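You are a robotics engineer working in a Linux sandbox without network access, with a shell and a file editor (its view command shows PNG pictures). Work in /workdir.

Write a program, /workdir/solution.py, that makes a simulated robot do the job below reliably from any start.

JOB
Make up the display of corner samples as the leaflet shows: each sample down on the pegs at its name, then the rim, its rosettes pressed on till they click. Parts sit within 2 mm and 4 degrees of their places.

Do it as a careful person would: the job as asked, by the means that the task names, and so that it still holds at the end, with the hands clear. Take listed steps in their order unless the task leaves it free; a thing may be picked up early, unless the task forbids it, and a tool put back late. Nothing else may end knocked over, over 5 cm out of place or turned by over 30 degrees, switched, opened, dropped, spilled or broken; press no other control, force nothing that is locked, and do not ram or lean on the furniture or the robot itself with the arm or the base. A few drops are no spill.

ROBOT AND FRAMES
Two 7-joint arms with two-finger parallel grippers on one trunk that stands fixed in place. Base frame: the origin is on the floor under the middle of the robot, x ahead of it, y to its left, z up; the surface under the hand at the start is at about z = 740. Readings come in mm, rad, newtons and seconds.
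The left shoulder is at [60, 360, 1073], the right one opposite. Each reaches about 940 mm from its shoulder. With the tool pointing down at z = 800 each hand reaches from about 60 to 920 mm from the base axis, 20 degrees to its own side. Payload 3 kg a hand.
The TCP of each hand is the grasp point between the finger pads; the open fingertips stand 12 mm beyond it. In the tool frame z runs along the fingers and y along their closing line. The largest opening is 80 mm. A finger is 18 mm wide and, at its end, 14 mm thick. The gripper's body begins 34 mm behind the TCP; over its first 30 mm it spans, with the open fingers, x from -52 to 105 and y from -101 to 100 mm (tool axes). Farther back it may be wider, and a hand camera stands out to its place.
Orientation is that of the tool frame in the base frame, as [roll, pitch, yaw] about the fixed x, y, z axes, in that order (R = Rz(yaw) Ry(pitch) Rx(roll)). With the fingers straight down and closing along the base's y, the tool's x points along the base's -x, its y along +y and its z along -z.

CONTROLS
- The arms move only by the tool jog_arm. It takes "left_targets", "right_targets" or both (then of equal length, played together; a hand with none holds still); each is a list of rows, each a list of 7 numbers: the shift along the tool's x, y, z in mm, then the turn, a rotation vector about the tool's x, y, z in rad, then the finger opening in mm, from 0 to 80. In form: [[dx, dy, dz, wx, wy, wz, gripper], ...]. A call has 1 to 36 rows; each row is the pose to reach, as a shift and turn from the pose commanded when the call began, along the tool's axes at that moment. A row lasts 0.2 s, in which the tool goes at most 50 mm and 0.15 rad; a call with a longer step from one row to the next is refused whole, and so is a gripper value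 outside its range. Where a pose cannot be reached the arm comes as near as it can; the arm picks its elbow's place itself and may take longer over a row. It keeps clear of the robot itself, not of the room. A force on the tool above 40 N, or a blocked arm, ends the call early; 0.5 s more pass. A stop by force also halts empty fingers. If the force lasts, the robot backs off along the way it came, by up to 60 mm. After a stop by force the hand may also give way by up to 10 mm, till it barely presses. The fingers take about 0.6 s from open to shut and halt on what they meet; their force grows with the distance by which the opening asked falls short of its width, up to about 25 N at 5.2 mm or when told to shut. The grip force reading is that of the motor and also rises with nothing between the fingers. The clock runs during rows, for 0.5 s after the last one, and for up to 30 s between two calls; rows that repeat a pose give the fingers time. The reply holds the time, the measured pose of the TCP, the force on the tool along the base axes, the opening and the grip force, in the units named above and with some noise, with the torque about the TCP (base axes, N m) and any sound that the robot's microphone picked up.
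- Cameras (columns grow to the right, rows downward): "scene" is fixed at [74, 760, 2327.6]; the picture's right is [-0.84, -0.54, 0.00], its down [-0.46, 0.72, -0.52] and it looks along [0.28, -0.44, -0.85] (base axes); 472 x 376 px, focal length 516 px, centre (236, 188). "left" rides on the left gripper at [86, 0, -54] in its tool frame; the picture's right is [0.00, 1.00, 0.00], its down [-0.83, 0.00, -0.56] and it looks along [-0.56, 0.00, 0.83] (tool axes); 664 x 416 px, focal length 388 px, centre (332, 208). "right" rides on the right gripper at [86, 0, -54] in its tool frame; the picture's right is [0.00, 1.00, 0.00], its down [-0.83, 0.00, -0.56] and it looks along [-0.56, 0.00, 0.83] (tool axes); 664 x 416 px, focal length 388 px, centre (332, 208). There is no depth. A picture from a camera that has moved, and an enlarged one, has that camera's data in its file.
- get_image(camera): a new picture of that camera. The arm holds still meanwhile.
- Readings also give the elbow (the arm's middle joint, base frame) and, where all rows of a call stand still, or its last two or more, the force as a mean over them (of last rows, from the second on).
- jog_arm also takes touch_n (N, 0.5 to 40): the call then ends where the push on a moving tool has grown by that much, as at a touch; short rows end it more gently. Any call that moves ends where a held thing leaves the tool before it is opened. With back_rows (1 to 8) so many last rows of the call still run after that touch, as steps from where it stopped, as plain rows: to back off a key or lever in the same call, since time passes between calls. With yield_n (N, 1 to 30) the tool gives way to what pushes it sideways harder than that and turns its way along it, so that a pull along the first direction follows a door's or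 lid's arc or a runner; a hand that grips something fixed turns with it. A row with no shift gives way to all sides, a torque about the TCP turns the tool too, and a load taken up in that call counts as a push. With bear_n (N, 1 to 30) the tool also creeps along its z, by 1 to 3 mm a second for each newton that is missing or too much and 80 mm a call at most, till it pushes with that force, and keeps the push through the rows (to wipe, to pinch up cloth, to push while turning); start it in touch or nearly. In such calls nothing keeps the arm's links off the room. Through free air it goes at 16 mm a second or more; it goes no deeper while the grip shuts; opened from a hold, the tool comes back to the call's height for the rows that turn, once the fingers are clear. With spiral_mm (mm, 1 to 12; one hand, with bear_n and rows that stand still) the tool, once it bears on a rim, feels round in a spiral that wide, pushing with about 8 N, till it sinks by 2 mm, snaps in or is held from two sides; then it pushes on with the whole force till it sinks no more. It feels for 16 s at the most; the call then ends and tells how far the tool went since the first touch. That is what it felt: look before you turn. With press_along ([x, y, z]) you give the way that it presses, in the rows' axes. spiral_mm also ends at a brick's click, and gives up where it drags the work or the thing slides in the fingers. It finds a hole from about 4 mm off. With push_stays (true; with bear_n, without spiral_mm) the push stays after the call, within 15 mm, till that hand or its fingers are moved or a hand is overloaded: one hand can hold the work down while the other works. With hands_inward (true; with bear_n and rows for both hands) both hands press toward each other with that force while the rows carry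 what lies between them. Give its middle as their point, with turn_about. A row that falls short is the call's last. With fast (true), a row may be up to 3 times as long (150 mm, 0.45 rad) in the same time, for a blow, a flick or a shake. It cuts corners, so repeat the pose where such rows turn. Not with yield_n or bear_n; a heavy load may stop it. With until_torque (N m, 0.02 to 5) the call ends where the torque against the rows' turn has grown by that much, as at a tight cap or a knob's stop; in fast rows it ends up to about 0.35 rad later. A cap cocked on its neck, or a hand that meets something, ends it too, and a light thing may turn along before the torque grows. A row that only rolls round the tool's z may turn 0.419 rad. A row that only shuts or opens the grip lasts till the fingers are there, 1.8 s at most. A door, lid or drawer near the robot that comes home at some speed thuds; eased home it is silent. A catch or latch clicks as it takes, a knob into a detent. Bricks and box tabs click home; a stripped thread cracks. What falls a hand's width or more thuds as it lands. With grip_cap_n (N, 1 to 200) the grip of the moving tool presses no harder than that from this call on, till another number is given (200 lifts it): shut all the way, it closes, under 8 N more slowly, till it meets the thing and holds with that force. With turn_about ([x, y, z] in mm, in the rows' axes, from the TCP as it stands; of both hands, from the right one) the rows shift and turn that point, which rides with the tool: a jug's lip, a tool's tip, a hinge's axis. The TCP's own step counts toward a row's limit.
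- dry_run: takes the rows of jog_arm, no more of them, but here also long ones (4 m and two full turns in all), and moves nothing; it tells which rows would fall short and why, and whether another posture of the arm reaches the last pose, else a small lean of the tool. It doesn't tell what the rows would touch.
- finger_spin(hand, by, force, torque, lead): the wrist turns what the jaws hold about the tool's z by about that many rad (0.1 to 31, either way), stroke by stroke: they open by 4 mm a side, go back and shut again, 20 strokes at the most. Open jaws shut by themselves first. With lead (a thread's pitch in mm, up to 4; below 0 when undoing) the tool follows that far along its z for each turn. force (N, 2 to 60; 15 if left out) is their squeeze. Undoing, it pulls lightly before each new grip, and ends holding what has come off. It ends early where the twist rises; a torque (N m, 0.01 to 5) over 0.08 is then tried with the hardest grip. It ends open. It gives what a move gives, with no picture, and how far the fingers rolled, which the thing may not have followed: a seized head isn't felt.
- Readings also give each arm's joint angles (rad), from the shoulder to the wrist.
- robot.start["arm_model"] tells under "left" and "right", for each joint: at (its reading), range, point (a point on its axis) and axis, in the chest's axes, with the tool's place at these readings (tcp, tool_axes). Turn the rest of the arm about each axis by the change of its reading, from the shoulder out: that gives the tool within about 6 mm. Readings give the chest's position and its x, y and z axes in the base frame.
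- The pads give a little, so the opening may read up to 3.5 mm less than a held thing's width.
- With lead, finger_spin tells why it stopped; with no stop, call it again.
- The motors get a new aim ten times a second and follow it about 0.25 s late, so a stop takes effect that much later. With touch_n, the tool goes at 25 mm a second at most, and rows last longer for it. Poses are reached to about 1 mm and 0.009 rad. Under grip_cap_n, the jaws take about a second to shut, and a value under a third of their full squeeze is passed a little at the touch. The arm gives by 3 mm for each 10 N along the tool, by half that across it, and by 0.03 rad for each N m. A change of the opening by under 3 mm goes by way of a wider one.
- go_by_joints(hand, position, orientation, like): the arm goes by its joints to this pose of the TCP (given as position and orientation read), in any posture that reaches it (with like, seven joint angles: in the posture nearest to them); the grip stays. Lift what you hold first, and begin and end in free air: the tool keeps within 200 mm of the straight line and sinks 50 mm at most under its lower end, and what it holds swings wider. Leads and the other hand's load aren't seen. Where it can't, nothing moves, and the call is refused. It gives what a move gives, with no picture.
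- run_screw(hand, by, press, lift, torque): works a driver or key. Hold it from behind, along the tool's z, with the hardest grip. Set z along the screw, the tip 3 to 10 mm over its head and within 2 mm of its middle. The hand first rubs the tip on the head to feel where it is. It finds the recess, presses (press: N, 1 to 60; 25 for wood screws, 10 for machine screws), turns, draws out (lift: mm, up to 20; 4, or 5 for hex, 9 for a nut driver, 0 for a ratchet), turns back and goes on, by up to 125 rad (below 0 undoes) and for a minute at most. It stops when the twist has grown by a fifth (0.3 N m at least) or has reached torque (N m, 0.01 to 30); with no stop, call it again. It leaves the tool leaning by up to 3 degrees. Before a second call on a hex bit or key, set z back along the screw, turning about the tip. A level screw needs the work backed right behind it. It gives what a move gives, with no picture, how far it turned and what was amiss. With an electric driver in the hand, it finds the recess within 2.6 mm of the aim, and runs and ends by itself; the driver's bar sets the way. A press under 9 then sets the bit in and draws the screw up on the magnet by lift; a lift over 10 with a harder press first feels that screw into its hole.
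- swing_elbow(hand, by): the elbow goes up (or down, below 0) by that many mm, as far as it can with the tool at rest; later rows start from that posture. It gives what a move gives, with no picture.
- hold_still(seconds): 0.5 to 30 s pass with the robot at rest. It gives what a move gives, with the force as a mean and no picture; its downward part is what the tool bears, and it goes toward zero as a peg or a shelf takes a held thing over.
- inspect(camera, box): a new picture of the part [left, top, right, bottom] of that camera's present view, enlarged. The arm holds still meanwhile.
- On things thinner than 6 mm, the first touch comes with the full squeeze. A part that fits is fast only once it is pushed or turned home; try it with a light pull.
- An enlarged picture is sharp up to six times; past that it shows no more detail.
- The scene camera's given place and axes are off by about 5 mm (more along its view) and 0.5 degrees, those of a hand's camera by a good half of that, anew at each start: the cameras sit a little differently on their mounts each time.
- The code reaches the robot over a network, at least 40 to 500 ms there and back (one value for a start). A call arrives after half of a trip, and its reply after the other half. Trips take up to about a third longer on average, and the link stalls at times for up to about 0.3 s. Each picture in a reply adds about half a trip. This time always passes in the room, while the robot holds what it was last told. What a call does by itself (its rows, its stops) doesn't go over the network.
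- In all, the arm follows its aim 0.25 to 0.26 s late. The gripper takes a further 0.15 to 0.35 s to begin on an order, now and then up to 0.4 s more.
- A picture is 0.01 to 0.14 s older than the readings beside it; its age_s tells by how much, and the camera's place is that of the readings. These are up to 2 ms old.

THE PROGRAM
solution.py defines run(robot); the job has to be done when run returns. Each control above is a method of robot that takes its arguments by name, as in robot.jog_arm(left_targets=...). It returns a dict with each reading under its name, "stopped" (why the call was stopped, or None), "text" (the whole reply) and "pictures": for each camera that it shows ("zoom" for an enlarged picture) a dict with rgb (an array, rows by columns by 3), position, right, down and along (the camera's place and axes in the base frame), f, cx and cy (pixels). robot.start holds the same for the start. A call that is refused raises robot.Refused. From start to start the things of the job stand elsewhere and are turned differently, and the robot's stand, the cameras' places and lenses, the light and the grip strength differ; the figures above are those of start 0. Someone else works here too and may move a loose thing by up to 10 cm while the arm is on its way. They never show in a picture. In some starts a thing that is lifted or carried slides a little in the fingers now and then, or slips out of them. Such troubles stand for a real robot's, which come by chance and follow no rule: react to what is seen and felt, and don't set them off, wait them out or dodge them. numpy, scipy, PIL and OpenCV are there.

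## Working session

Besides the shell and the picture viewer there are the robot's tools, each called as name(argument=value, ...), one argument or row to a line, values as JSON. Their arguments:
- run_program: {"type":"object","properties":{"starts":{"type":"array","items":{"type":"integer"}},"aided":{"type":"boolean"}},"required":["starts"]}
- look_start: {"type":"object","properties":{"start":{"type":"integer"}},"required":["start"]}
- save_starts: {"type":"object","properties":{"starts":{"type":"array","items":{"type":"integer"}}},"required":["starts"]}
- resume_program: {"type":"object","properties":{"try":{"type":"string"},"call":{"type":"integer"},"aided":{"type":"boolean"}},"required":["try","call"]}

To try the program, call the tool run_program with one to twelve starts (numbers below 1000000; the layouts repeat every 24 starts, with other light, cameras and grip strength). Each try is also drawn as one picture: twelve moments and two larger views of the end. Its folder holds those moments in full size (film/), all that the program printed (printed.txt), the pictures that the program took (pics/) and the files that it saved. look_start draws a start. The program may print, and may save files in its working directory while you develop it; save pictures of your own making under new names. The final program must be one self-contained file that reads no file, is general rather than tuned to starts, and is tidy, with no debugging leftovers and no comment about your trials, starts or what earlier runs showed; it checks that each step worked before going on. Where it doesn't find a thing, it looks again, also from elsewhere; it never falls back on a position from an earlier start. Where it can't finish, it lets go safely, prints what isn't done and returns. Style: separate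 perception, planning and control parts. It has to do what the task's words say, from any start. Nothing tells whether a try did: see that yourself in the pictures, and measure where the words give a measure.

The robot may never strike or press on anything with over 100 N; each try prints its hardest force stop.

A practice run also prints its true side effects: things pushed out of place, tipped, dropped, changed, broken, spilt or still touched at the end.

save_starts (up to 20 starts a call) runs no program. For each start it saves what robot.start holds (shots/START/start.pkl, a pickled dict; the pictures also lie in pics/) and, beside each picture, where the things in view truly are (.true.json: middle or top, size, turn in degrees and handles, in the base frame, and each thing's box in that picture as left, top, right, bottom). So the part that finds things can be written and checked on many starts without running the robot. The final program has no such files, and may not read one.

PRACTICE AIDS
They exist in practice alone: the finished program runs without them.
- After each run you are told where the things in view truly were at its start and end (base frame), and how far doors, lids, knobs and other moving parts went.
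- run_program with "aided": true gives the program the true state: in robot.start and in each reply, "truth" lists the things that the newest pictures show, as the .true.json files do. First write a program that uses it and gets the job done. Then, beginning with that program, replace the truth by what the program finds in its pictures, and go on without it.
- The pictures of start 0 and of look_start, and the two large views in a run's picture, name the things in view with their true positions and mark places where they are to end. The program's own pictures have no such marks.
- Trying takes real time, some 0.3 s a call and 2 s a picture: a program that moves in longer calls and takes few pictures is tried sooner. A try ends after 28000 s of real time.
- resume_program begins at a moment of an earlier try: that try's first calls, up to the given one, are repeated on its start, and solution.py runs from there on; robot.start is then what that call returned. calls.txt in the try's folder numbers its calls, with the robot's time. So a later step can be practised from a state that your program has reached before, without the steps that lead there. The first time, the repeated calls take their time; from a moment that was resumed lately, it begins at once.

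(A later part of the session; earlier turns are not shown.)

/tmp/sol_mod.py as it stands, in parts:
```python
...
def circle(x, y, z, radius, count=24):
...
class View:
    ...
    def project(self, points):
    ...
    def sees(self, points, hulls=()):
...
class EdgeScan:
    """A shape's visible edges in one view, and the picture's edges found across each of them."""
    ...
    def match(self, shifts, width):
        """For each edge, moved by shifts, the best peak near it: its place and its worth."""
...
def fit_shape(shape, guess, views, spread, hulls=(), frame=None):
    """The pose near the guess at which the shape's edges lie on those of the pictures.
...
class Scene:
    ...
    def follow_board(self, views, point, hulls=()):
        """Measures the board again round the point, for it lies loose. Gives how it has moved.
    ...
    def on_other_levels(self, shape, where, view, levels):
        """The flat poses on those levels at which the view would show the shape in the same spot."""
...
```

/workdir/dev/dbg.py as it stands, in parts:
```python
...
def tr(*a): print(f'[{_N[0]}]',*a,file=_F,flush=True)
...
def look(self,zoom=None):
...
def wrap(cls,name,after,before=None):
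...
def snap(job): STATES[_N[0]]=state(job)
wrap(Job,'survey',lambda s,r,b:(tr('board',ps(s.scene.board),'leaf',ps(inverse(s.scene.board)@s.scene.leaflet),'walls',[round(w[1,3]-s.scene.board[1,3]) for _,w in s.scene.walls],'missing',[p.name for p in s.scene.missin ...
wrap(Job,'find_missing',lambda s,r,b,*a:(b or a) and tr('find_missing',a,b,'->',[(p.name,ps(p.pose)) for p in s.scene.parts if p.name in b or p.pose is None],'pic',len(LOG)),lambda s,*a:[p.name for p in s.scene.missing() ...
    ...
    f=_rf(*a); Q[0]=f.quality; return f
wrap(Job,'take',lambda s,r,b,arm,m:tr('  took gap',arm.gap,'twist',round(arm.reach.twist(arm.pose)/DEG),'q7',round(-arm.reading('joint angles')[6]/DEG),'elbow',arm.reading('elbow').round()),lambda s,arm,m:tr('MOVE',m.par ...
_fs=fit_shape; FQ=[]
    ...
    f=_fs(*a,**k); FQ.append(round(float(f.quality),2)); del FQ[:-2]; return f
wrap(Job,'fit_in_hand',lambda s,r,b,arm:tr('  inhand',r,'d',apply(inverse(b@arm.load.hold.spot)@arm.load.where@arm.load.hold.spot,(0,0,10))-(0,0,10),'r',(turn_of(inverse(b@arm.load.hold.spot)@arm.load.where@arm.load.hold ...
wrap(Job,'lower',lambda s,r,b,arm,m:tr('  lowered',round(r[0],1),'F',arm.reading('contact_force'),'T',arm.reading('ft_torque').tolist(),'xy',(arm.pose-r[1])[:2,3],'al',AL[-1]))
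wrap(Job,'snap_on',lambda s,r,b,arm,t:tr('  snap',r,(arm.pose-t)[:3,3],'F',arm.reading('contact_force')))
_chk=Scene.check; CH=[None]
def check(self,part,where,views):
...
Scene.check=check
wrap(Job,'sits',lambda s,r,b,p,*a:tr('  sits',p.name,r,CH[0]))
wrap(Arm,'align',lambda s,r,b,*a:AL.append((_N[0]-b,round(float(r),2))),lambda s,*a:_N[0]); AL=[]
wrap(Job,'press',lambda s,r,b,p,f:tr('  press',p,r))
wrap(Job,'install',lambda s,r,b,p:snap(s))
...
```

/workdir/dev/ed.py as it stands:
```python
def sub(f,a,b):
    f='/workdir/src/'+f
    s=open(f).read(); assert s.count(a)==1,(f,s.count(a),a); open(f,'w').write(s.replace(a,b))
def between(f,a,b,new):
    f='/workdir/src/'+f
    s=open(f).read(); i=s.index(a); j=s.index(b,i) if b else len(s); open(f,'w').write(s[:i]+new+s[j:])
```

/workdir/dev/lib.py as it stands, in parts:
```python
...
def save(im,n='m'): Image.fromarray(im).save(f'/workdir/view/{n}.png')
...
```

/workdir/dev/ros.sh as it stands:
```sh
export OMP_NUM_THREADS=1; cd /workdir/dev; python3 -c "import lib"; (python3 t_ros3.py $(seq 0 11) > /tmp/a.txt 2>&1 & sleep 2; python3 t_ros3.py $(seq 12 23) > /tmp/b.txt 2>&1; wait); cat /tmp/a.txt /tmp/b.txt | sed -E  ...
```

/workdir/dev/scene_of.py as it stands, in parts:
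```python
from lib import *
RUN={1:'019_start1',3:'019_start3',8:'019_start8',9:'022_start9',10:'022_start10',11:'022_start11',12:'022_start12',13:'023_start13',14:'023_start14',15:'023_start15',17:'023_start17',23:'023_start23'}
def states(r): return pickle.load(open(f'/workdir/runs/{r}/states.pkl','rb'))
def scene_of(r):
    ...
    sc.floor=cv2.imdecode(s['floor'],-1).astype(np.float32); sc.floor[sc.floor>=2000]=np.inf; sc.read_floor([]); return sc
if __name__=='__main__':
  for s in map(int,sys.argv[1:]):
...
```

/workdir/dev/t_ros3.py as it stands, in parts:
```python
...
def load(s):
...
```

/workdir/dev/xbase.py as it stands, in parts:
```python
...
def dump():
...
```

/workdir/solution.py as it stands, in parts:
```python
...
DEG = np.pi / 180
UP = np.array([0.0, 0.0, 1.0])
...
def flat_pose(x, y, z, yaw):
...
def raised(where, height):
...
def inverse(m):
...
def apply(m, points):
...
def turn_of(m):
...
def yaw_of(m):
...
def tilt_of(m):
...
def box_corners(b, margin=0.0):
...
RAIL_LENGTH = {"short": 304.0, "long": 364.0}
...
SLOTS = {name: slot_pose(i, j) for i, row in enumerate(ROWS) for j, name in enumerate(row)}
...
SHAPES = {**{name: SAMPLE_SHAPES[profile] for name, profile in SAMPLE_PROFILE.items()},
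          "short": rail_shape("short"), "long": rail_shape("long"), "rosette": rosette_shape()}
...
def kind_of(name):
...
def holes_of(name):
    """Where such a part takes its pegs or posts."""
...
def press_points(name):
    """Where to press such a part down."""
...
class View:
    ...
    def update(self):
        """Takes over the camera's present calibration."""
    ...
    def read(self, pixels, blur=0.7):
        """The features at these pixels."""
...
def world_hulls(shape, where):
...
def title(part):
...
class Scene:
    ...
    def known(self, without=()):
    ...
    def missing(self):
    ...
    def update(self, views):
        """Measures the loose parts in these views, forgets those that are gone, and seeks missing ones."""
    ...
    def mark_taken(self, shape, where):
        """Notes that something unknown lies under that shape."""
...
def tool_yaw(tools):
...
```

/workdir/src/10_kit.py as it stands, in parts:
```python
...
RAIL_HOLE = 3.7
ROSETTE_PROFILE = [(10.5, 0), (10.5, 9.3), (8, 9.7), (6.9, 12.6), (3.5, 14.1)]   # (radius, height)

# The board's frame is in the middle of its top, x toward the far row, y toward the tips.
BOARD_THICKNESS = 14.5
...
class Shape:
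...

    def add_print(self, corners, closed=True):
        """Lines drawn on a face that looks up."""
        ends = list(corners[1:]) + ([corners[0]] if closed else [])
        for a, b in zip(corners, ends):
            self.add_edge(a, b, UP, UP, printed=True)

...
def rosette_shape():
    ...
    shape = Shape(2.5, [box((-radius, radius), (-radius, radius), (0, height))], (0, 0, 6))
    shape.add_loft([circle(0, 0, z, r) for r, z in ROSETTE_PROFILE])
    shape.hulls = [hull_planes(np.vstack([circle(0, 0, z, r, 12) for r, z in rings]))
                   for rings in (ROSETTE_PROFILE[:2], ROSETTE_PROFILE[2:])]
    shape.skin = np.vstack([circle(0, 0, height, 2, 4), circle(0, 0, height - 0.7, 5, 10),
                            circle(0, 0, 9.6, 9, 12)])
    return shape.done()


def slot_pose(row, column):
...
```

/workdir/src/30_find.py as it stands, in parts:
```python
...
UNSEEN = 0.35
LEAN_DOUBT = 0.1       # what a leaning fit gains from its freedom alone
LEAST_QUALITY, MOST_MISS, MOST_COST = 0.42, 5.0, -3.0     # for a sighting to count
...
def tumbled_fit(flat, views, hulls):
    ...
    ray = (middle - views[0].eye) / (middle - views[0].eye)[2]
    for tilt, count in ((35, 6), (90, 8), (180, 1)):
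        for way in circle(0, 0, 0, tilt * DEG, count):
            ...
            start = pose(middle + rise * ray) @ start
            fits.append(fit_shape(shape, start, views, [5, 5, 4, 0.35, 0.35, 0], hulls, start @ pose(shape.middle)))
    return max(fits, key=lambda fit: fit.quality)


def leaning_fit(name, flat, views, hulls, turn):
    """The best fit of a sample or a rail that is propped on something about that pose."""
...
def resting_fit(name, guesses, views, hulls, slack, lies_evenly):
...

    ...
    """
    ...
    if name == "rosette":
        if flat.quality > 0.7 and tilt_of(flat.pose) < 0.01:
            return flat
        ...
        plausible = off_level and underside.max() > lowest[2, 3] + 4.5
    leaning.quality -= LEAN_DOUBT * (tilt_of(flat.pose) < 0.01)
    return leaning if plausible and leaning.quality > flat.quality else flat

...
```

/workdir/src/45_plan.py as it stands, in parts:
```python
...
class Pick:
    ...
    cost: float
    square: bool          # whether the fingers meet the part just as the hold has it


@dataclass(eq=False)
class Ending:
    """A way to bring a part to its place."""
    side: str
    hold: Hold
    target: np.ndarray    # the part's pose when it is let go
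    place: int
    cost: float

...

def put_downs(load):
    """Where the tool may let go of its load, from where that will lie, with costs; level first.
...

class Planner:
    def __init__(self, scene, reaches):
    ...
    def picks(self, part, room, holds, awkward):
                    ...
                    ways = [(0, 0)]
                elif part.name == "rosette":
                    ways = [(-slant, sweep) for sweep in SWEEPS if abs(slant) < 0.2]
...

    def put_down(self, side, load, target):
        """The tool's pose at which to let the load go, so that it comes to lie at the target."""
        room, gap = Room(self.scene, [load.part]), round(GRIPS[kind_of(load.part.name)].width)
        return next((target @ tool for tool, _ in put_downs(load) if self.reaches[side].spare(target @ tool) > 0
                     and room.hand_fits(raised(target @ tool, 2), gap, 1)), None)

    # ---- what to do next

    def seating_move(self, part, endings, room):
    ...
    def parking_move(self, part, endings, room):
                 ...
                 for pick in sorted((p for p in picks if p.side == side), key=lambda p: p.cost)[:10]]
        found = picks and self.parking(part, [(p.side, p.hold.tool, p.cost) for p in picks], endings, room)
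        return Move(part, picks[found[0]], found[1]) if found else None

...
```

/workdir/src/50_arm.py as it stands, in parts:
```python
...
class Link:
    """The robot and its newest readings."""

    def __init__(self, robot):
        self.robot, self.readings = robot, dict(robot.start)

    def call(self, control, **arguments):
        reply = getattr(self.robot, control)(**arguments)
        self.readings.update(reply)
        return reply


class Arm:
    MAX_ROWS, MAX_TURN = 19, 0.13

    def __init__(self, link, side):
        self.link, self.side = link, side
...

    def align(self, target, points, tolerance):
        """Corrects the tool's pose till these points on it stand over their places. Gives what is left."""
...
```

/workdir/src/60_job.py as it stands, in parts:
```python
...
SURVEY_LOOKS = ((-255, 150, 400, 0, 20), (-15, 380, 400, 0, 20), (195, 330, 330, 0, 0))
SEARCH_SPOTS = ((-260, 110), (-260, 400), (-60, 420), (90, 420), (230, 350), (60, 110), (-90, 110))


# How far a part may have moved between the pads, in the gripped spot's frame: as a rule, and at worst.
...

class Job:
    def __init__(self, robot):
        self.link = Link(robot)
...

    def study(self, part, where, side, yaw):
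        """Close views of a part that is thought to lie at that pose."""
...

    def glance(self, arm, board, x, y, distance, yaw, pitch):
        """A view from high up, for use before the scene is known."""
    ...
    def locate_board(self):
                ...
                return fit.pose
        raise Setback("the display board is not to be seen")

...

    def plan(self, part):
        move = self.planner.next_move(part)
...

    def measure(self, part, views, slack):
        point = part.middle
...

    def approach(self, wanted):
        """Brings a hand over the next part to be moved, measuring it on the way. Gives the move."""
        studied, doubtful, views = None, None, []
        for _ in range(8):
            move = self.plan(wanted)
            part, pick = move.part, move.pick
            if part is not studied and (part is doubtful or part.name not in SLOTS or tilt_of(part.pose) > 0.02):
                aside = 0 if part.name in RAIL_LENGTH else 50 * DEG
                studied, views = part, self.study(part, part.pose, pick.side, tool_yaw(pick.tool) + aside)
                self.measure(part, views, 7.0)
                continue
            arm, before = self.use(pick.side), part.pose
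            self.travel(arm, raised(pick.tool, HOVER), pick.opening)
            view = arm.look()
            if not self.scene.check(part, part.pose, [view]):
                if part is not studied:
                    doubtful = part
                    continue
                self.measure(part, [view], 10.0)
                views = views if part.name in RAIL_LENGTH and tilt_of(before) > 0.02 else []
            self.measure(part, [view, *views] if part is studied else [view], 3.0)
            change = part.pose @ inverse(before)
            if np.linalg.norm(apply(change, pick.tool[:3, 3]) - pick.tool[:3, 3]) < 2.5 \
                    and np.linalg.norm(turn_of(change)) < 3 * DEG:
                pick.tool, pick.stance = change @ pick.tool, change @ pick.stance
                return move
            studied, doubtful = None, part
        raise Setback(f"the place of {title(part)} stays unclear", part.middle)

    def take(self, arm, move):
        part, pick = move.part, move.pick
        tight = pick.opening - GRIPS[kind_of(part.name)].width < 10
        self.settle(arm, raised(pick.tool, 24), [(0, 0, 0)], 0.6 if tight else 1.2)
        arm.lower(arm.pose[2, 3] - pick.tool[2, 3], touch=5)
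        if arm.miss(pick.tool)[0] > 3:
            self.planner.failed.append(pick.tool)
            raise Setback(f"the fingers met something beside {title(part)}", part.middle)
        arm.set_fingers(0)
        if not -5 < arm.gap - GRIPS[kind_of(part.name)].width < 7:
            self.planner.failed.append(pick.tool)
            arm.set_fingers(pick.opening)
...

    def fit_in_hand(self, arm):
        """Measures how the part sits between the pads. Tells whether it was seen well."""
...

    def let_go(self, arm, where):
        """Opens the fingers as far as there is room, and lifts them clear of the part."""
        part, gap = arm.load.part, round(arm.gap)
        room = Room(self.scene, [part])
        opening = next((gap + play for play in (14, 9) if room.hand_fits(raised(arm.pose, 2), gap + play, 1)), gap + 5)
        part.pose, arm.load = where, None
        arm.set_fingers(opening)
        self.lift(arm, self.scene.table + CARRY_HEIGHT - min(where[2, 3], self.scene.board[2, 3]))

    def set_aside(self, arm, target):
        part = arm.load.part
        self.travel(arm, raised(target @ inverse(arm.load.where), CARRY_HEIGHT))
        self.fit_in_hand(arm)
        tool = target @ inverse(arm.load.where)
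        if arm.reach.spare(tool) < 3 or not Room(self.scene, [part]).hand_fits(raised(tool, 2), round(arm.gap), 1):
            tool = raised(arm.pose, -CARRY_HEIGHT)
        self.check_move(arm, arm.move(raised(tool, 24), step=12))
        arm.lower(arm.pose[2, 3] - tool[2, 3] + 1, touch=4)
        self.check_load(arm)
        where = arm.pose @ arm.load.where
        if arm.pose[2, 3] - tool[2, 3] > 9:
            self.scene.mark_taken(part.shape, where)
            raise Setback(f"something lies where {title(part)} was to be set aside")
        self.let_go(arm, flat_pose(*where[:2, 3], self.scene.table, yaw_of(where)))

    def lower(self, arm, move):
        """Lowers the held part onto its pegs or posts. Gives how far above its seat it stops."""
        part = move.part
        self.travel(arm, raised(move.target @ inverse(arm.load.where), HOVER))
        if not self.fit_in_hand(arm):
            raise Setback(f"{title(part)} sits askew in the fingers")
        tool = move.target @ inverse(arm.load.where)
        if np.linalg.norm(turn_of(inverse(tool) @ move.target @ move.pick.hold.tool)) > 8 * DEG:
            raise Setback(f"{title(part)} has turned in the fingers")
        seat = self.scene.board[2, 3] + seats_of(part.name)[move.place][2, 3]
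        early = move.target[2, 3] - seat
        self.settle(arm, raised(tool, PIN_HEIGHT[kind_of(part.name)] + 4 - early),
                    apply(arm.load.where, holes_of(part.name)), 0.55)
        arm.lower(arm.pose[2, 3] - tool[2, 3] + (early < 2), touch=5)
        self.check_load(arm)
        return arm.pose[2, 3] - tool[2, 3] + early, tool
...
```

```bash
cd /workdir/dev; cat > /tmp/e.py <<'E'
import sys; sys.path.insert(0,'/workdir/dev')
from ed import *
between('45_plan.py','def put_downs(load):','class Planner:','''def put_downs(name, tool):
    """Where the tool may let go of a part, from where that will lie, with costs; level first.

    tool: its pose in the part's frame. Where the hand leans too far, the part is let go tilted.
    """
    shape = SHAPES[name]
    fingers = apply(raised(tool, -2), finger_points(round(GRIPS[kind_of(name)].width)))
    body, choices = np.vstack([shape.points, fingers]), []
    for angle in sorted(range(-88, 89, 8), key=abs):
        turn = pose(shape.middle, angle * DEG * tool[:3, 1]) @ pose(-shape.middle)
        turned = raised(turn @ tool, -apply(turn, body)[:, 2].min())
        if apply(turned, HAND)[:, 2].min() > 4:
            choices.append((turned, (angle / 5) ** 2))
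    return choices


''')
between('45_plan.py','    def put_down(','    # ---- what to do next','''    def put_down(self, side, load, target):
        """The tool's pose at which to let the load go, so that it comes to lie at the target."""
        room, gap = Room(self.scene, [load.part]), round(GRIPS[kind_of(load.part.name)].width)
        tools = (target @ tool for tool, _ in put_downs(load.part.name, inverse(load.where))[:3])
        return next((tool for tool in tools if self.reaches[side].spare(tool) > 0
                     and room.hand_fits(raised(tool, 2), gap, 1)), None)

''')
sub('45_plan.py','''        found = picks and self.parking(part, [(p.side, p.hold.tool, p.cost) for p in picks], endings, room)
''','''        grips = [(pick.side, put_downs(part.name, pick.hold.tool)[0][0], pick.cost) for pick in picks]
        found = grips and self.parking(part, grips, endings, room)
''')
sub('50_arm.py','''    """The robot and its newest readings."""

    def __init__(self, robot):
        self.robot, self.readings = robot, dict(robot.start)
''','''    """The robot, its newest readings, and the sounds that it has picked up."""

    def __init__(self, robot):
        self.robot, self.readings, self.heard = robot, dict(robot.start), ""
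''')
sub('50_arm.py','''        self.readings.update(reply)
''','''        self.readings.update(reply)
        self.heard += reply.get("heard") or ""
''')
sub('50_arm.py','''    def align(self''','''    def ease(self):
        """Takes back most of the push with which the tool bears down."""
        push = self.reading("contact_force")[2]
        if push > 5:
            self.jog([raised(self.pose, self.GIVE * (push - 3))])

    def align(self''')
sub('50_arm.py','''    MAX_ROWS, MAX_TURN = 19, 0.13
''','''    MAX_ROWS, MAX_TURN = 19, 0.13
    GIVE = 0.3        # mm for each newton along the tool
''')
J='60_job.py'
between(J,'    def study(','    def glance(','''    def study(self, part, side=None, yaw=0.0):
        """Two close views of a part: of a rail's ends, or from two sides."""
        looks = [(part.middle, yaw + turn * DEG) for turn in (50, -50)]
        if part.name in RAIL_LENGTH:
            looks = [(end, yaw) for end in apply(part.pose, press_points(part.name))]
            looks.sort(key=lambda look: np.linalg.norm(look[0] - self.arms[side or "right"].pose[:3, 3]))
        return list(filter(None, (self.look_at(point, 200, yaw, side) for point, yaw in looks)))

''')
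between(J,'    def plan(self','    def measure(','')
between(J,'    def approach(','    def fit_in_hand(','''    def approach(self, wanted):
        """Brings a hand over the next part to be moved, measuring it on the way. Gives the move."""
        studied, doubtful, views = None, None, []
        for _ in range(8):
            move = self.planner.next_move(wanted)
            part = move.part if move else wanted
            plain = move and part is not doubtful and part.name in SLOTS and tilt_of(part.pose) < 0.02
            if part is not studied and not plain:
                views = self.study(part, move.pick.side, tool_yaw(move.pick.tool)) if move else self.study(part)
                self.measure(part, views, 7.0)
                studied = part
                continue
            if move is None:
                raise Setback(f"there is no way to take {title(part)}", part.middle)
            arm, pick, before = self.use(move.pick.side), move.pick, part.pose
            self.travel(arm, raised(pick.tool, HOVER), pick.opening)
            view = arm.look()
            if not self.scene.check(part, part.pose, [view]):
                if part is not studied:
                    doubtful = part
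                    continue
                self.measure(part, [view], 10.0)
                views = views if part.name in RAIL_LENGTH and tilt_of(before) > 0.02 else []
            self.measure(part, [view, *views] if part is studied else [view], 3.0)
            if pick.follow(part, before):
                return move
            studied, doubtful = None, part
        raise Setback(f"the place of {title(part)} stays unclear", part.middle)

    def take(self, arm, move):
        part, pick = move.part, move.pick
        self.settle(arm, raised(pick.tool, 24), [(0, 0, 0)], 0.6 if pick.cost > 4 else 1.2)
        arm.lower(arm.pose[2, 3] - pick.tool[2, 3], touch=5)
        if arm.miss(pick.tool)[0] > 3:
            self.planner.failed.append(pick.tool)
            raise Setback(f"the hand met something beside {title(part)}", part.middle)
        arm.set_fingers(0)
        if not -5 < arm.gap - GRIPS[kind_of(part.name)].width < 7:
            self.planner.failed.append(pick.tool)
            arm.set_fingers(pick.opening)
            raise Setback(f"the fingers missed {title(part)}", part.middle)
        where = inverse(arm.pose) @ pick.stance
        arm.load = Load(part, pick.hold, centred_between_pads(where, pick.hold))
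        self.lift(arm, self.scene.table + CARRY_HEIGHT - part.pose[2, 3])

''')
sub('45_plan.py','''    square: bool          # whether the fingers meet the part just as the hold has it
''','''    square: bool          # whether the fingers meet the part just as the hold has it

    def follow(self, part, before):
        """Goes along with a new measure of the part. False if the change calls for a new plan."""
        change = part.pose @ inverse(before)
        if part.name == "rosette" and tilt_of(inverse(before) @ part.pose) < 10 * DEG:
            change = pose(part.middle - apply(before, part.shape.middle))
        shift = (change @ self.tool - self.tool)[:3, 3]
        self.tool, self.stance = change @ self.tool, change @ self.stance
        return np.linalg.norm(shift) < 2.5 and np.linalg.norm(turn_of(change)) < 3 * DEG
''')
sub(J,'''    def fit_in_hand(self, arm):''','''    def fit_in_hand(self, arm, view):''')
sub(J,'''        view = arm.look()
        if part.name == "rosette":''','''        if part.name == "rosette":''')
between(J,'    def let_go(',None,'''    def let_go(self, arm, where):
        """Opens the fingers as far as there is room, and lifts them clear of the part."""
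        part, gap = arm.load.part, round(arm.gap)
        room = Room(self.scene, [part])
        opening = next((gap + play for play in (14, 9) if room.hand_fits(raised(arm.pose, 2), gap + play, 1)), gap + 5)
        part.pose, arm.load = where, None
        arm.ease()
        arm.set_fingers(opening)
        self.lift(arm, self.scene.table + CARRY_HEIGHT - min(where[2, 3], self.scene.board[2, 3]))

    def put_down_pose(self, arm, target):
        tool = self.planner.put_down(arm.side, arm.load, target)
        if tool is None:
            raise Setback(f"{title(arm.load.part)} can't be set aside there")
        return tool

    def set_aside(self, arm, target):
        part = arm.load.part
        self.travel(arm, raised(self.put_down_pose(arm, target), CARRY_HEIGHT))
        self.fit_in_hand(arm, arm.look())
        tool = self.put_down_pose(arm, target)
        self.check_move(arm, arm.move(raised(tool, 24), step=12, rest=2))
        arm.lower(arm.pose[2, 3] - tool[2, 3] + 1, touch=4)
        self.check_load(arm)
        where = arm.pose @ arm.load.where
        if arm.pose[2, 3] - tool[2, 3] > 9:
            self.scene.mark_taken(part.shape, where)
            raise Setback(f"something lies where {title(part)} was to be set aside")
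        self.let_go(arm, flat_pose(*where[:2, 3], self.scene.table, yaw_of(where)))

    def lower(self, arm, move):
        """Lowers the held part onto its pegs or posts. Gives how far above its seat it stops."""
        part = move.part
        self.travel(arm, raised(move.target @ inverse(arm.load.where), HOVER))
        view = arm.look()
        if not self.fit_in_hand(arm, view):
            raise Setback(f"{title(part)} sits askew in the fingers")
        held = world_hulls(part.shape, view.tool @ arm.load.where)
        move.target = self.scene.follow_board([view], apply(move.target, part.shape.middle), held) @ move.target
        tool = move.target @ inverse(arm.load.where)
        if np.linalg.norm(turn_of(inverse(tool) @ move.target @ move.pick.hold.tool)) > 8 * DEG:
            raise Setback(f"{title(part)} has turned in the fingers")
        early = move.target[2, 3] - self.scene.seat(part.name, move.place)[2, 3]
        self.settle(arm, raised(tool, PIN_HEIGHT[kind_of(part.name)] + 4 - early),
                    apply(arm.load.where, holes_of(part.name)), 0.55)
        arm.lower(arm.pose[2, 3] - tool[2, 3] + (early < 2), touch=5)
        self.check_load(arm)
        return arm.pose[2, 3] - tool[2, 3] + early

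    def snap_on(self, arm, height):
        """Presses the held rosette, which is that far above its seat, home. Tells whether it has clicked."""
        arm.move(raised(arm.pose, -height - 7), step=1, touch_n=24)
        self.check_load(arm)
        return "snap" in self.link.heard

    def seat(self, arm, move):
        part = move.part
        for _ in range(4):
            self.link.heard = ""
            height = self.lower(arm, move)
            if self.snap_on(arm, height) if part.name == "rosette" else height < ON_ITS_PINS[kind_of(part.name)]:
                self.let_go(arm, self.scene.seat(part.name, move.place))
                if part.name in RAIL_LENGTH or not self.sits(part, move.place, [arm.look()]):
                    self.secure(part, move.place)
                return
            self.lift(arm, 24)
        raise Setback(f"{title(part)} does not go onto its place")

    def press(self, point, force):
        """Presses on the point with the shut fingertips. Gives how much too high they stop."""
        found = self.planner.press_pose(point)
        if found is None:
            return 0.0
        arm, tool = self.use(found[0]), found[1]
        self.travel(arm, raised(tool, HOVER), opening=0)
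        self.settle(arm, raised(tool, 24), [(0, 0, TIP_BEYOND)], 1.0)
        arm.lower(arm.pose[2, 3] - tool[2, 3] + Arm.GIVE * force, touch=force)
        height = arm.pose[2, 3] - tool[2, 3]
        self.lift(arm, HOVER - height)
        return height

    def sits(self, part, place, views):
        """Whether the views show the part down in that place. If so, it is noted as seated."""
        seat = self.scene.seat(part.name, place)
        fit = views and self.scene.check(part, seat, views)
        corners = np.vstack([box_corners(b) for b in part.shape.boxes])
        if not fit or fit.quality < LEAST_QUALITY or np.linalg.norm(
                apply(fit.pose, corners) - apply(seat, corners), axis=1).max() > 1.8:
            return False
        part.pose, part.place = seat, place
        return True

    def secure(self, part, place):
        """Makes sure that the part is down in its place, and presses it down if it may hang on the way."""
        for pressing in (part.name in RAIL_LENGTH, True):
            part.pose = self.scene.seat(part.name, place)
            points = apply(part.pose, press_points(part.name)) if pressing else []
            heights = [self.press(point, 25 if part.name == "rosette" else 10) for point in points]
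            views = self.study(part, self.active, tool_yaw(self.arms[self.active].pose))
            self.scene.follow_board(views, part.middle, world_hulls(part.shape, part.pose))
            if max(heights, default=0) < 2 and self.sits(part, place, views):
                return
            middle = part.middle
            self.measure(part, views, 7.0)
            if np.linalg.norm((part.middle - middle)[:2]) > 5:
                break
        raise Setback(f"{title(part)} does not sit in its place")

    # ---- the whole job

    def recover(self, setback):
        """Empties the hands, and brings the picture of the scene up to date."""
        if self.active:
            arm = self.arms[self.active]
            if arm.pose[2, 3] < self.scene.table + 70:
                self.lift(arm, self.scene.table + 75 - arm.pose[2, 3])
            self.check_load(arm)
            if arm.load:
                arm.load.part.pose = arm.pose @ arm.load.where
                target = self.planner.refuge(arm.side, arm.load)
                if target is None:
                    raise Setback(f"there is no room to put {title(arm.load.part)} down")
                self.set_aside(arm, target)
            elif arm.opening < 20:
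                arm.set_fingers(40)
        if setback.point is not None:
            self.find_missing(setback.point)

    def install(self, name):
        """Seats a part of that name, first setting aside what is in the way."""
        loose = [part for part in self.scene.parts if part.name == name and part.place is None]
        setback, setbacks = None, 0
        for _ in range(24):
            try:
                if setback:
                    self.recover(setback)
                    setback = None
                if all(part.pose is None for part in loose):
                    self.find_missing()
                part = min(loose, key=self.planner.difficulty) if loose[1:] else loose[0]
                if part.pose is None:
                    raise Stop(f"{title(part)} is not to be found")
                move = self.approach(part)
                arm = self.arms[move.pick.side]
                self.take(arm, move)
                if move.place is None:
                    self.set_aside(arm, move.target)
                else:
                    self.seat(arm, move)
                    return
            except Setback as trouble:
                print(f"Setback: {trouble}.")
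                trouble.point = trouble.point if trouble.point is not None or not setback else setback.point
                setback, setbacks = trouble, setbacks + 1
                if setbacks > 9:
                    break
        raise Stop(f"{title(loose[0])} could not be seated")

    def review(self):
        """Looks the board over. A part that is no longer down in its place counts as loose again."""
        scene = self.scene
        points = apply(scene.board, [(x, y, 0) for x, y in REVIEW_SPOTS])
        views = list(filter(None, (self.look_at(point, 270) for point in points)))
        scene.follow_board(views, scene.board[:3, 3])
        for part in scene.parts:
            place, part.place = part.place, None
            if place is not None and not self.sits(part, place, best_views(part.shape, part.pose, views)):
                try:
                    self.secure(part, place)
                except Setback as trouble:
                    print(f"Setback: {trouble}.")
                    self.recover(trouble)

    def make_up(self, parts):
        """Seats these parts in their order, till a look over the board shows all of them down."""
        for _ in range(3):
            for part in parts:
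                while part.place is None:
                    self.install(part.name)
            self.review()
            if all(part.place is not None for part in parts):
                return
        raise Stop("parts keep coming loose")

    def work(self):
        self.survey()
        self.make_up([part for part in self.scene.parts if part.name in SLOTS])
        self.make_up(self.scene.parts)

    def finish(self):
        """Lets go safely and takes the hands away."""
        if self.planner is None or self.active is None:
            return
        arm = self.arms[self.active]
        for _ in range(3):
            try:
                self.recover(Setback("the end"))
                return self.rest(arm)
            except Setback as trouble:
                print(f"Setback: {trouble}.")
        if arm.load:
            arm.move(raised(arm.pose, self.scene.table - arm.pose[2, 3]), step=4, touch_n=4)
            arm.set_fingers(arm.gap + 14)
        arm.move(raised(arm.pose, 100), step=10, touch_n=15)


def run(robot):
    job = Job(robot)
    try:
        job.work()
    except (Stop, Setback, robot.Refused) as trouble:
        print(f"Stopped: {trouble}.")
    job.finish()
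    undone = [title(part) for part in job.scene.parts if part.place is None] if job.scene else ["all of it"]
    print("Not done: " + ", ".join(undone) + "." if undone else "The display is made up.")
''')
sub(J,'''class Job:
''','''class Stop(Exception):
    """The job can't go on."""


class Job:
''')
sub(J,'''        raise Setback("the display board is not to be seen")''','''        raise Stop("the display board is not to be seen")''')
sub(J,'''(60, 110), (-90, 110))

''','''(60, 110), (-90, 110))
REVIEW_SPOTS = ((-75, -95), (75, -95), (75, 95), (-75, 95))
''')
sub('45_plan.py','''    def put_down(self''','''    def refuge(self, side, load):
        """Where to set aside a part that is already in the hand. None if there is no room."""
        part = load.part
        grips = [(side, tool, cost) for tool, cost in put_downs(part.name, inverse(load.where))[:3]]
        found = grips and self.parking(part, grips, self.endings(part), Room(self.scene, [part]))
        return found[1] if found else None

    def put_down(self''')
# rosette poses are kept free of any twist about their axis
sub('30_find.py','''    return max(fits, key=lambda fit: fit.quality)


def leaning_fit''','''    return max(fits, key=lambda fit: fit.quality)


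def leaning_fit''')
E
python3 /tmp/e.py
python3 - <<'E'
s=open('/workdir/dev/dbg.py').read()
s=s.replace(""",'walls',[round(w[1,3]-s.scene.board[1,3]) for _,w in s.scene.walls]""","")
s=s.replace("lambda s,r,b,arm:tr('  inhand'","lambda s,r,b,arm,v:tr('  inhand'").replace("lambda s,arm:arm.load.where)","lambda s,arm,v:arm.load.where)")
s=s.replace("tr('  lowered',round(r[0],1),'F',arm.reading('contact_force'),'T',arm.reading('ft_torque').tolist(),'xy',(arm.pose-r[1])[:2,3],'al',AL[-1]))","tr('  lowered',round(r,1),'F',arm.reading('contact_force'),'xy',(arm.pose@arm.load.where-m.target)[:2,3],'al',AL[-1]))")
s=s.replace("wrap(Job,'snap_on',lambda s,r,b,arm,t:tr('  snap',r,(arm.pose-t)[:3,3],'F',arm.reading('contact_force')))","wrap(Job,'snap_on',lambda s,r,b,arm,h:tr('  snap',r,(arm.pose-b)[:3,3]+h*UP,'F',arm.reading('contact_force')),lambda s,arm,h:arm.pose)")
s=s.replace("wrap(Job,'sits',lambda s,r,b,p,*a:tr('  sits',p.name,r,CH[0]))","wrap(Job,'sits',lambda s,r,b,p,*a:tr('  sits',p.name,r,CH[0]))\nwrap(Scene,'follow_board',lambda s,r,b,v,p,*a:tr('  board',(apply(r,p)-p)[:2],round(yaw_of(r)*1000,1),FQ[-1]))\nwrap(Job,'review',lambda s,r,b:snap(s),lambda s:tr('REVIEW'))")
s=s.replace("tr('  press',p,r)","tr('  press',p,round(r,1))")
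s=s.replace("'open',m.pick.opening,","'open',m.pick.opening,'off',(inverse(m.pick.stance)@m.pick.tool-m.pick.hold.tool)[1:3,3],")
open('/workdir/dev/dbg.py','w').write(s)
E
./mk.sh dev/dbg.py; python3 -m pyflakes ../solution.py 2>&1 | head; cat > t_tilt.py <<'E'
from scene_of import *
for s in map(int,sys.argv[1:]):
    t0=time.time(); sc=scene_of(RUN[s]); pickle.dump(sc,open(f'/tmp/sc{s}.pkl','wb')); print(s,round(time.time()-t0),[p.name for p in sc.missing()],[(p.middle.round().tolist(),p.pose[:3,2].round(2).tolist() if tilt_of(p.pose)>.01 else 0) for p in sc.known() if p.name=='rosette'],flush=True)
E
export OMP_NUM_THREADS=1;  python3 -c "import lib"; (python3 t_tilt.py 1 3 8 9 10 11 >/tmp/a.txt 2>&1 & sleep 2; python3 t_tilt.py 12 13 14 15 17 23 > /tmp/b.txt 2>&1; wait); cat /tmp/a.txt /tmp/b.txt | sed 's/\.0//g; s/, 0)/)/g'
```

```text
python3.13: No module named pyflakes
1 49 [] [([851, 169, 744], [-0.34, 06, -0.94]), ([880, -314, 745], [-0.39, -01, -0.92]), ([918, -393, 748], [-0.32, 06, -0.95]), ([836, 375, 751], [0.81, -08, 0.58])]
3 46 [] [([816, 261, 751], [-0.27, -02, -0.96]), ([909, 193, 744], [-0.25, -04, -0.97]), ([889, -309, 743], [-0.22, -0, -0.98]), ([889, -365, 744], [-0.22, -0, -0.98])]
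8 44 [] [([819, 298, 752], [0.98, -0.19, -05]), ([808, 205, 756]), ([905, -304, 743], [-0.22, 01, -0.98]), ([901, -439, 746], [-0.2, 05, -0.98])]
9 45 [] [([853, 180, 744], [-0.24, -01, -0.97]), ([812, 265, 750], [-0.25, -01, -0.97]), ([875, -391, 749], [0.58, 08, 0.81]), ([859, -305, 754], [-0.23, -01, -0.97])]
10 42 [] [([908, -416, 746], [-0.22, -01, -0.98]), ([815, 201, 751], [-0.26, -01, -0.96]), ([807, 107, 757]), ([919, -375, 746], [-0.21, 03, -0.98])]
11 41 [] [([928, -324, 746]), ([815, 249, 751], [-0.27, -01, -0.96]), ([884, -387, 745], [-0.22, -01, -0.97]), ([915, 175, 744], [-0.26, -01, -0.97])]
12 48 [] [([897, -463, 747], [-0.22, -04, -0.98]), ([812, 230, 749], [-0.31, -01, -0.95]), ([875, 121, 745], [-0.33, 0.11, -0.94]), ([862, -372, 755], [-0.26, 05, -0.97])]
13 45 [] [([816, 311, 757]), ([815, 217, 757]), ([857, -275, 757]), ([893, -379, 745], [-0.21, 04, -0.98])]
14 43 [] [([823, 190, 757]), ([907, -427, 747], [-0.19, 04, -0.98]), ([813, 284, 757]), ([830, -302, 757])]
15 43 [] [([814, 263, 756]), ([891, 187, 745]), ([880, -375, 744], [-0.36, -05, -0.93]), ([880, -314, 745])]
17 46 [] [([821, 356, 757]), ([849, 284, 744], [-0.24, -02, -0.97]), ([879, -209, 746]), ([905, -296, 746], [-0.21, 03, -0.98])]
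23 43 [] [([819, 355, 751], [-0.25, 01, -0.97]), ([832, -292, 750], [01, -01, -1]), ([811, 262, 755], [-0.27, 01, -0.96]), ([858, -227, 754], [-0.24, 0, -0.97])]
```

```bash
cd /workdir/dev; grep -E "refit rosette" ../runs/022_start10/trace.txt | sed -E 's/ +/ /g' | cut -c1-110 | head -8; cat > t_rv.py <<'E'
from scene_of import *
r='022_start10'; V=views(r); sc=pickle.load(open('/tmp/sc10.pkl','rb')); sh=SHAPES['rosette']; ims=[]
def crop(v,w,px=330):
    c=v.project(apply(w,sh.middle)); half=19*v.f/np.linalg.norm(v.eye-w[:3,3]); k=px/(2*half)
    im=cv2.warpAffine(np.clip(v.rgb,0,255).astype(np.uint8),np.array([[k,0,px/2-k*(c[0]-.5)-.5],[0,k,px/2-k*(c[1]-.5)-.5]]),(px,px),flags=cv2.INTER_CUBIC)
    s=EdgeScan(v,sh,w,(),2)
    if s.count:
        pl,wo=s.match(np.zeros(s.count),max(.8,.4*np.median(s.scale)))
        for p,q in zip(s.pixels,wo): cv2.circle(im,tuple(np.rint((p-c)*k+px/2).astype(int)),2,(0,255,0) if q>.4 else (255,0,0),-1)
    return im[::-1,::-1].copy()
if __name__=='__main__':
  for p,z in (((908,-416),740),((815,201),751)):
    w=flat_pose(*p,z,0); vs=[v for v in V if v.f<500 and v.sees(apply(w,sh.skin)).all() and v.n<(112 if z==740 else 104)]
    vs.sort(key=lambda v:np.linalg.norm(v.eye-w[:3,3])); row=[]
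    for v in vs[:3]+[u for u in vs if u.n<15][:1]:
        f=fit_shape(sh,w,[v],[6,6,0,0,0,0]); im=crop(v,f.pose); cv2.putText(im,f'{v.n} q{f.quality:.2f} {f.pose[:2,3].round(1)}',(5,20),0,.5,(255,255,0)); row.append(im)
    ims.append(np.hstack(row))
  save(np.vstack(ims))
E
python3 t_rv.py
```

```text
[472] refit rosette True [ 0.2 0.4 -0. ] r[-0. 0. 0.] q0.61 pics [98]
[475] refit rosette True [ 0.2 -0.4 -0. ] r[0. 0. 0.] q0.70 pics [99, 98]
[491] refit rosette True [ 0.7 -0.1 -0. ] r[ 0. -0. 0.] q0.67 pics [103]
[494] refit rosette True [-0.1 -0.2 0. ] r[ 0. 0. -0.] q0.74 pics [104, 103]
[519] refit rosette True [0.3 0.6 0. ] r[-0. -0. -0.] q0.82 pics [110]
[521] refit rosette True [-0.1 -0. 0. ] r[-0. 0. 0.] q0.79 pics [111, 110]
[536] refit rosette True [-0.3 0.7 -0. ] r[ 0. -0. 0.] q0.76 pics [114]
[539] refit rosette True [0.1 0. 0. ] r[0. 0. 0.] q0.76 pics [115, 114]
```

View /workdir/view/m.png

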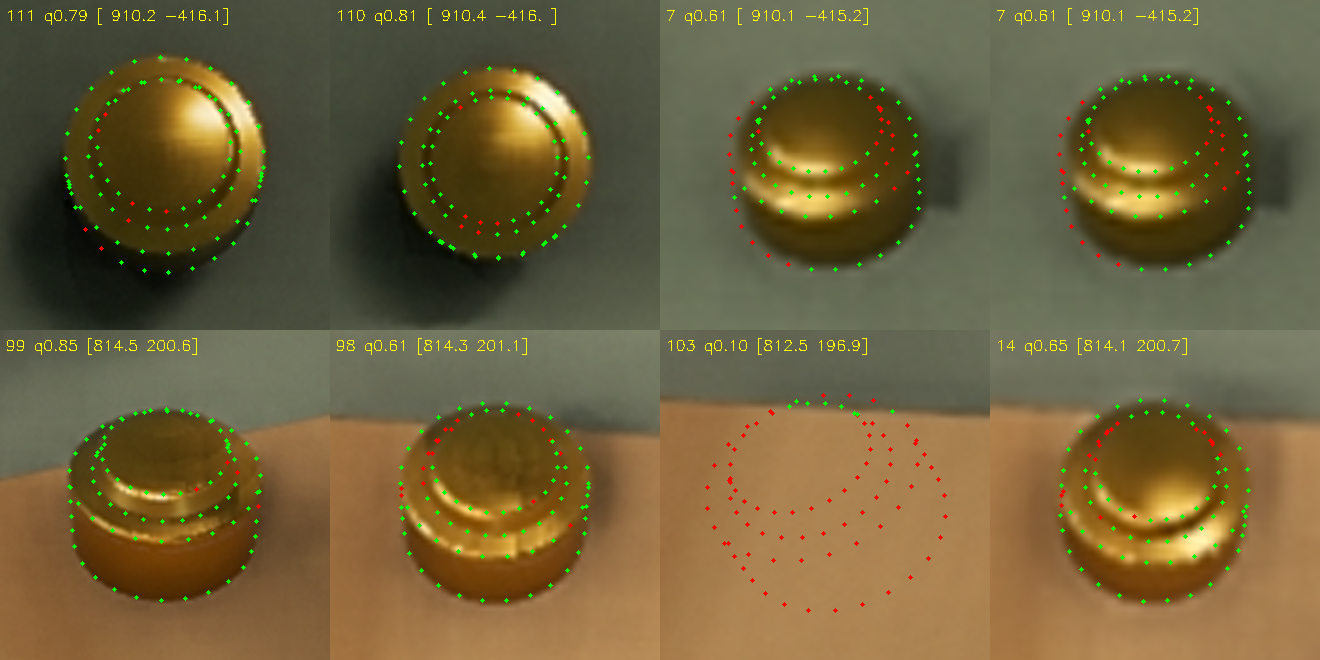

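```bash
cd /workdir/dev; cat > /tmp/e.py <<'E'
import sys; sys.path.insert(0,'/workdir/dev')
from ed import *
sub('10_kit.py','''    def add_print(self, corners, closed=True):
        """Lines drawn on a face that looks up."""
        ends = list(corners[1:]) + ([corners[0]] if closed else [])
        for a, b in zip(corners, ends):
            self.add_edge(a, b, UP, UP, printed=True)''','''    def add_print(self, corners, closed=True, normal=UP):
        """Lines drawn on a face."""
        ends = list(corners[1:]) + ([corners[0]] if closed else [])
        for a, b in zip(corners, ends):
            self.add_edge(a, b, normal, normal, printed=True)''')
sub('10_kit.py','''    shape.add_loft([circle(0, 0, z, r) for r, z in ROSETTE_PROFILE])
''','''    shape.add_loft([circle(0, 0, z, r - ROSETTE_BEVEL) for r, z in ROSETTE_PROFILE])
    shape.add_print(circle(0, 0, 0, RAIL_HOLE, 12), normal=-UP)
''')
sub('10_kit.py','''                            circle(0, 0, 9.6, 9, 12)])
    return shape.done()''','''                            circle(0, 0, 9.6, 9, 12)])
    shape.done()
    shape.weights[np.linalg.norm(shape.points, axis=1) < 5] *= 4      # only its hole tells it upside down
    return shape''')
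sub('10_kit.py','''# (radius, height)
''','''# (radius, height)
ROSETTE_BEVEL = 0.15
''')
sub('30_find.py','''    for tilt, count in ((35, 6), (90, 8), (180, 1)):''','''    for tilt, count, play in ((35, 6, 0.35), (90, 8, 0.3), (180, 1, 0)):''')
sub('30_find.py','[5, 5, 4, 0.35, 0.35, 0], hulls, start @ pose(shape.middle)))','[5, 5, 2, play, play, 0], hulls, start @ pose(shape.middle)))')
E
python3 /tmp/e.py; cat > t_tq.py <<'E'
from scene_of import *
sh=SHAPES['rosette']
for s in map(int,sys.argv[1:]):
    V=views(RUN[s]); W=[V[i] for i in (1,5,6,7,8,12,13,14)]; sc=pickle.load(open(f'/tmp/sc{s}.pkl','rb')); o=[]
    for p in sc.parts[16:]:
        w=flat_pose(*p.middle[:2],p.middle[2]-6,0); vs=best_views(sh,w,W)
        G=sc.on_other_levels(sh,w,vs[0],[sc.table,sc.table+11]); F=[fit_shape(sh,g,vs,[6,6,0,0,0,0]) for g in G]; f=max(F,key=lambda f:f.quality)
        t=tumbled_fit(G[0],vs,()); o.append(f'{len(vs)}v {f.quality:.2f} z{f.pose[2,3]-740:.0f}/{t.quality:.2f} t{tilt_of(t.pose)/DEG:.0f}')
    print(s,' | '.join(o))
E
export OMP_NUM_THREADS=1; python3 t_tq.py 1 3 8 9 10 11 12 13 14 15 17 23
```

```text
1 4v 0.57 z0/0.68 t21 | 3v 0.55 z0/0.67 t30 | 1v 0.56 z0/0.64 t26 | 3v 0.41 z0/0.70 t53
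3 2v 0.68 z11/0.78 t15 | 2v 0.63 z-0/0.71 t15 | 4v 0.67 z-0/0.73 t14 | 3v 0.63 z-0/0.71 t14
8 2v 0.63 z10/0.74 t21 | 4v 0.62 z10/0.69 t26 | 2v 0.69 z-1/0.75 t14 | 1v 0.66 z-1/0.72 t85
9 4v 0.69 z-1/0.77 t15 | 2v 0.71 z10/0.77 t15 | 2v 0.47 z-1/0.73 t37 | 4v 0.69 z10/0.73 t15
10 2v 0.66 z0/0.75 t14 | 2v 0.69 z11/0.76 t15 | 4v 0.71 z11/0.77 t16 | 2v 0.64 z0/0.72 t14
11 2v 0.75 z-0/0.79 t10 | 2v 0.70 z11/0.77 t16 | 3v 0.70 z-0/0.75 t13 | 2v 0.59 z-0/0.69 t16
12 2v 0.66 z0/0.74 t14 | 2v 0.55 z0/0.68 t18 | 3v 0.51 z0/0.61 t27 | 4v 0.63 z11/0.71 t16
13 2v 0.74 z11/0.77 t14 | 4v 0.74 z11/0.79 t16 | 4v 0.68 z11/0.76 t17 | 2v 0.65 z0/0.72 t13
14 4v 0.76 z11/0.78 t14 | 1v 0.68 z0/0.70 t12 | 2v 0.78 z11/0.78 t14 | 4v 0.75 z11/0.78 t14
15 2v 0.76 z10/0.78 t14 | 4v 0.73 z-1/0.76 t13 | 3v 0.60 z-1/0.69 t26 | 4v 0.60 z-1/0.70 t28
17 2v 0.74 z11/0.80 t13 | 4v 0.67 z-0/0.75 t14 | 3v 0.60 z-0/0.68 t35 | 1v 0.65 z-0/0.73 t84
23 2v 0.73 z10/0.80 t14 | 2v 0.70 z10/0.78 t14 | 4v 0.70 z10/0.74 t16 | 4v 0.69 z10/0.76 t16
```

```bash
cd /workdir/dev; cat > /tmp/e.py <<'E'
import sys; sys.path.insert(0,'/workdir/dev')
from ed import *
sub('30_find.py','''        if flat.quality > 0.7 and tilt_of(flat.pose) < 0.01:''','''        if flat.quality > 0.65 and tilt_of(flat.pose) < 0.01:''')
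sub('30_find.py','''    leaning.quality -= LEAN_DOUBT * (tilt_of(flat.pose) < 0.01)
''','''    leaning.quality -= (TUMBLE_DOUBT if name == "rosette" else LEAN_DOUBT) * (tilt_of(flat.pose) < 0.01)
''')
sub('30_find.py','''LEAN_DOUBT = 0.1       # what a leaning fit gains from its freedom alone''','''LEAN_DOUBT, TUMBLE_DOUBT = 0.1, 0.17      # what a leaning fit gains from its freedom alone''')
E
python3 /tmp/e.py; grep -E "rosette" ../runs/022_start9/trace.txt | sed -E 's/ +/ /g' | cut -c1-130 | sed -n 2,22p; cat > t_rv2.py <<'E'
from t_rv import *
ims=[]
for r,p,lim in (('022_start9',(876,-391),999),('019_start1',(834,373),999)):
    V=views(r); w=flat_pose(*p,740,0); vs=[v for v in V if v.f<500 and v.sees(apply(w,sh.skin)).all()]
    vs.sort(key=lambda v:np.linalg.norm(v.eye-w[:3,3])); vs=vs[:4]; row=[]
    fl=fit_shape(sh,w,vs,[6,6,0,0,0,0]); f=tumbled_fit(fl.pose,vs,()); print(fl.quality,f.quality,f.pose[:3,2:4].T)
    for v in vs:
        im=crop(v,f.pose); cv2.putText(im,f'{v.n}',(5,20),0,.5,(255,255,0)); row.append(im)
    ims.append(np.hstack(row))
save(np.vstack(ims))
E
python3 t_rv2.py
```

```text
[494] refit rosette True [-0.2 -0.1 0. ] r[-0. -0. 0.] q0.79 pics [100]
[497] refit rosette True [-0. -0.2 0. ] r[ 0. 0. -0.] q0.77 pics [101, 100]
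[497] MOVE rosette left [810.5 264.9 750.1] y-0.0 t0.0 spot [0. 0.] lean 10 open 37 c0.4 spare52 -> 0 [795.7 105.3 767.6] y-0.0 t0
[523] RECOVER a rosette does not go onto its place
[533] refit rosette True [ 0.5 0.2 -0. ] r[ 0. -0. 0.] q0.74 pics [110]
[536] refit rosette True [ 0. -0. -0.] r[-0. 0. -0.] q0.73 pics [111, 110]
[536] MOVE rosette left [455.6 99.5 739.1] y-179.8 t0.0 spot [0. 0.] lean 0 open 37 c0.0 spare98 -> 2 [513.7 105.4 767.6] y-0.0 t0
[550] sits rosette False (('[-2.2 -0. -0. ] r[0. 0. 0.]', 0.76), 0.76, [114])
[552] sits rosette False (('[-1.8 0. -0. ] r[-0. -0. -0.]', 0.75), 0.75, [115])
[552] refit rosette True [-1.8 -0. -0. ] r[-0. -0. -0.] q0.74 pics [115]
[559] sits rosette False (('[-1.9 0.1 -0. ] r[-0. -0. -0.]', 0.72), 0.72, [116])
[559] refit rosette True [-1.9 0.1 -0. ] r[-0. -0. -0.] q0.72 pics [116]
[565] sits rosette False (('[-2. -0.1 -0. ] r[-0. -0. -0.]', 0.69), 0.69, [117])
[565] refit rosette True [-2. -0.1 -0. ] r[-0. -0. -0.] q0.69 pics [117]
[565] RECOVER a rosette does not sit in its place
[569] refit rosette True [-0.4 0. -0. ] r[-0. 0. -0.] q0.78 pics [118]
[573] refit rosette True [ 0.2 -0.1 0. ] r[-0. -0. -0.] q0.74 pics [119, 118]
[573] MOVE rosette left [511.5 105.3 767.6] y-0.0 t0.0 spot [0. 0.] lean 0 open 37 c0.0 spare100 -> 2 [513.7 105.4 767.6] y-0.0 t0
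[601] RECOVER a rosette does not go onto its place
[611] refit rosette True [ 3.9 -0.2 -0. ] r[ 0. -0. -0.] q0.70 pics [128]
[614] refit rosette True [-0. -0.1 -0. ] r[-0. -0. -0.] q0.71 pics [129, 128]
0.4136597978157232 0.7123445383473471 [[   0.62    0.13    0.77]
 [ 870.77 -391.91  745.6 ]]
0.3405917738550035 0.6482891892845751 [[  0.77  -0.16   0.61]
 [831.87 375.01 746.38]]
```

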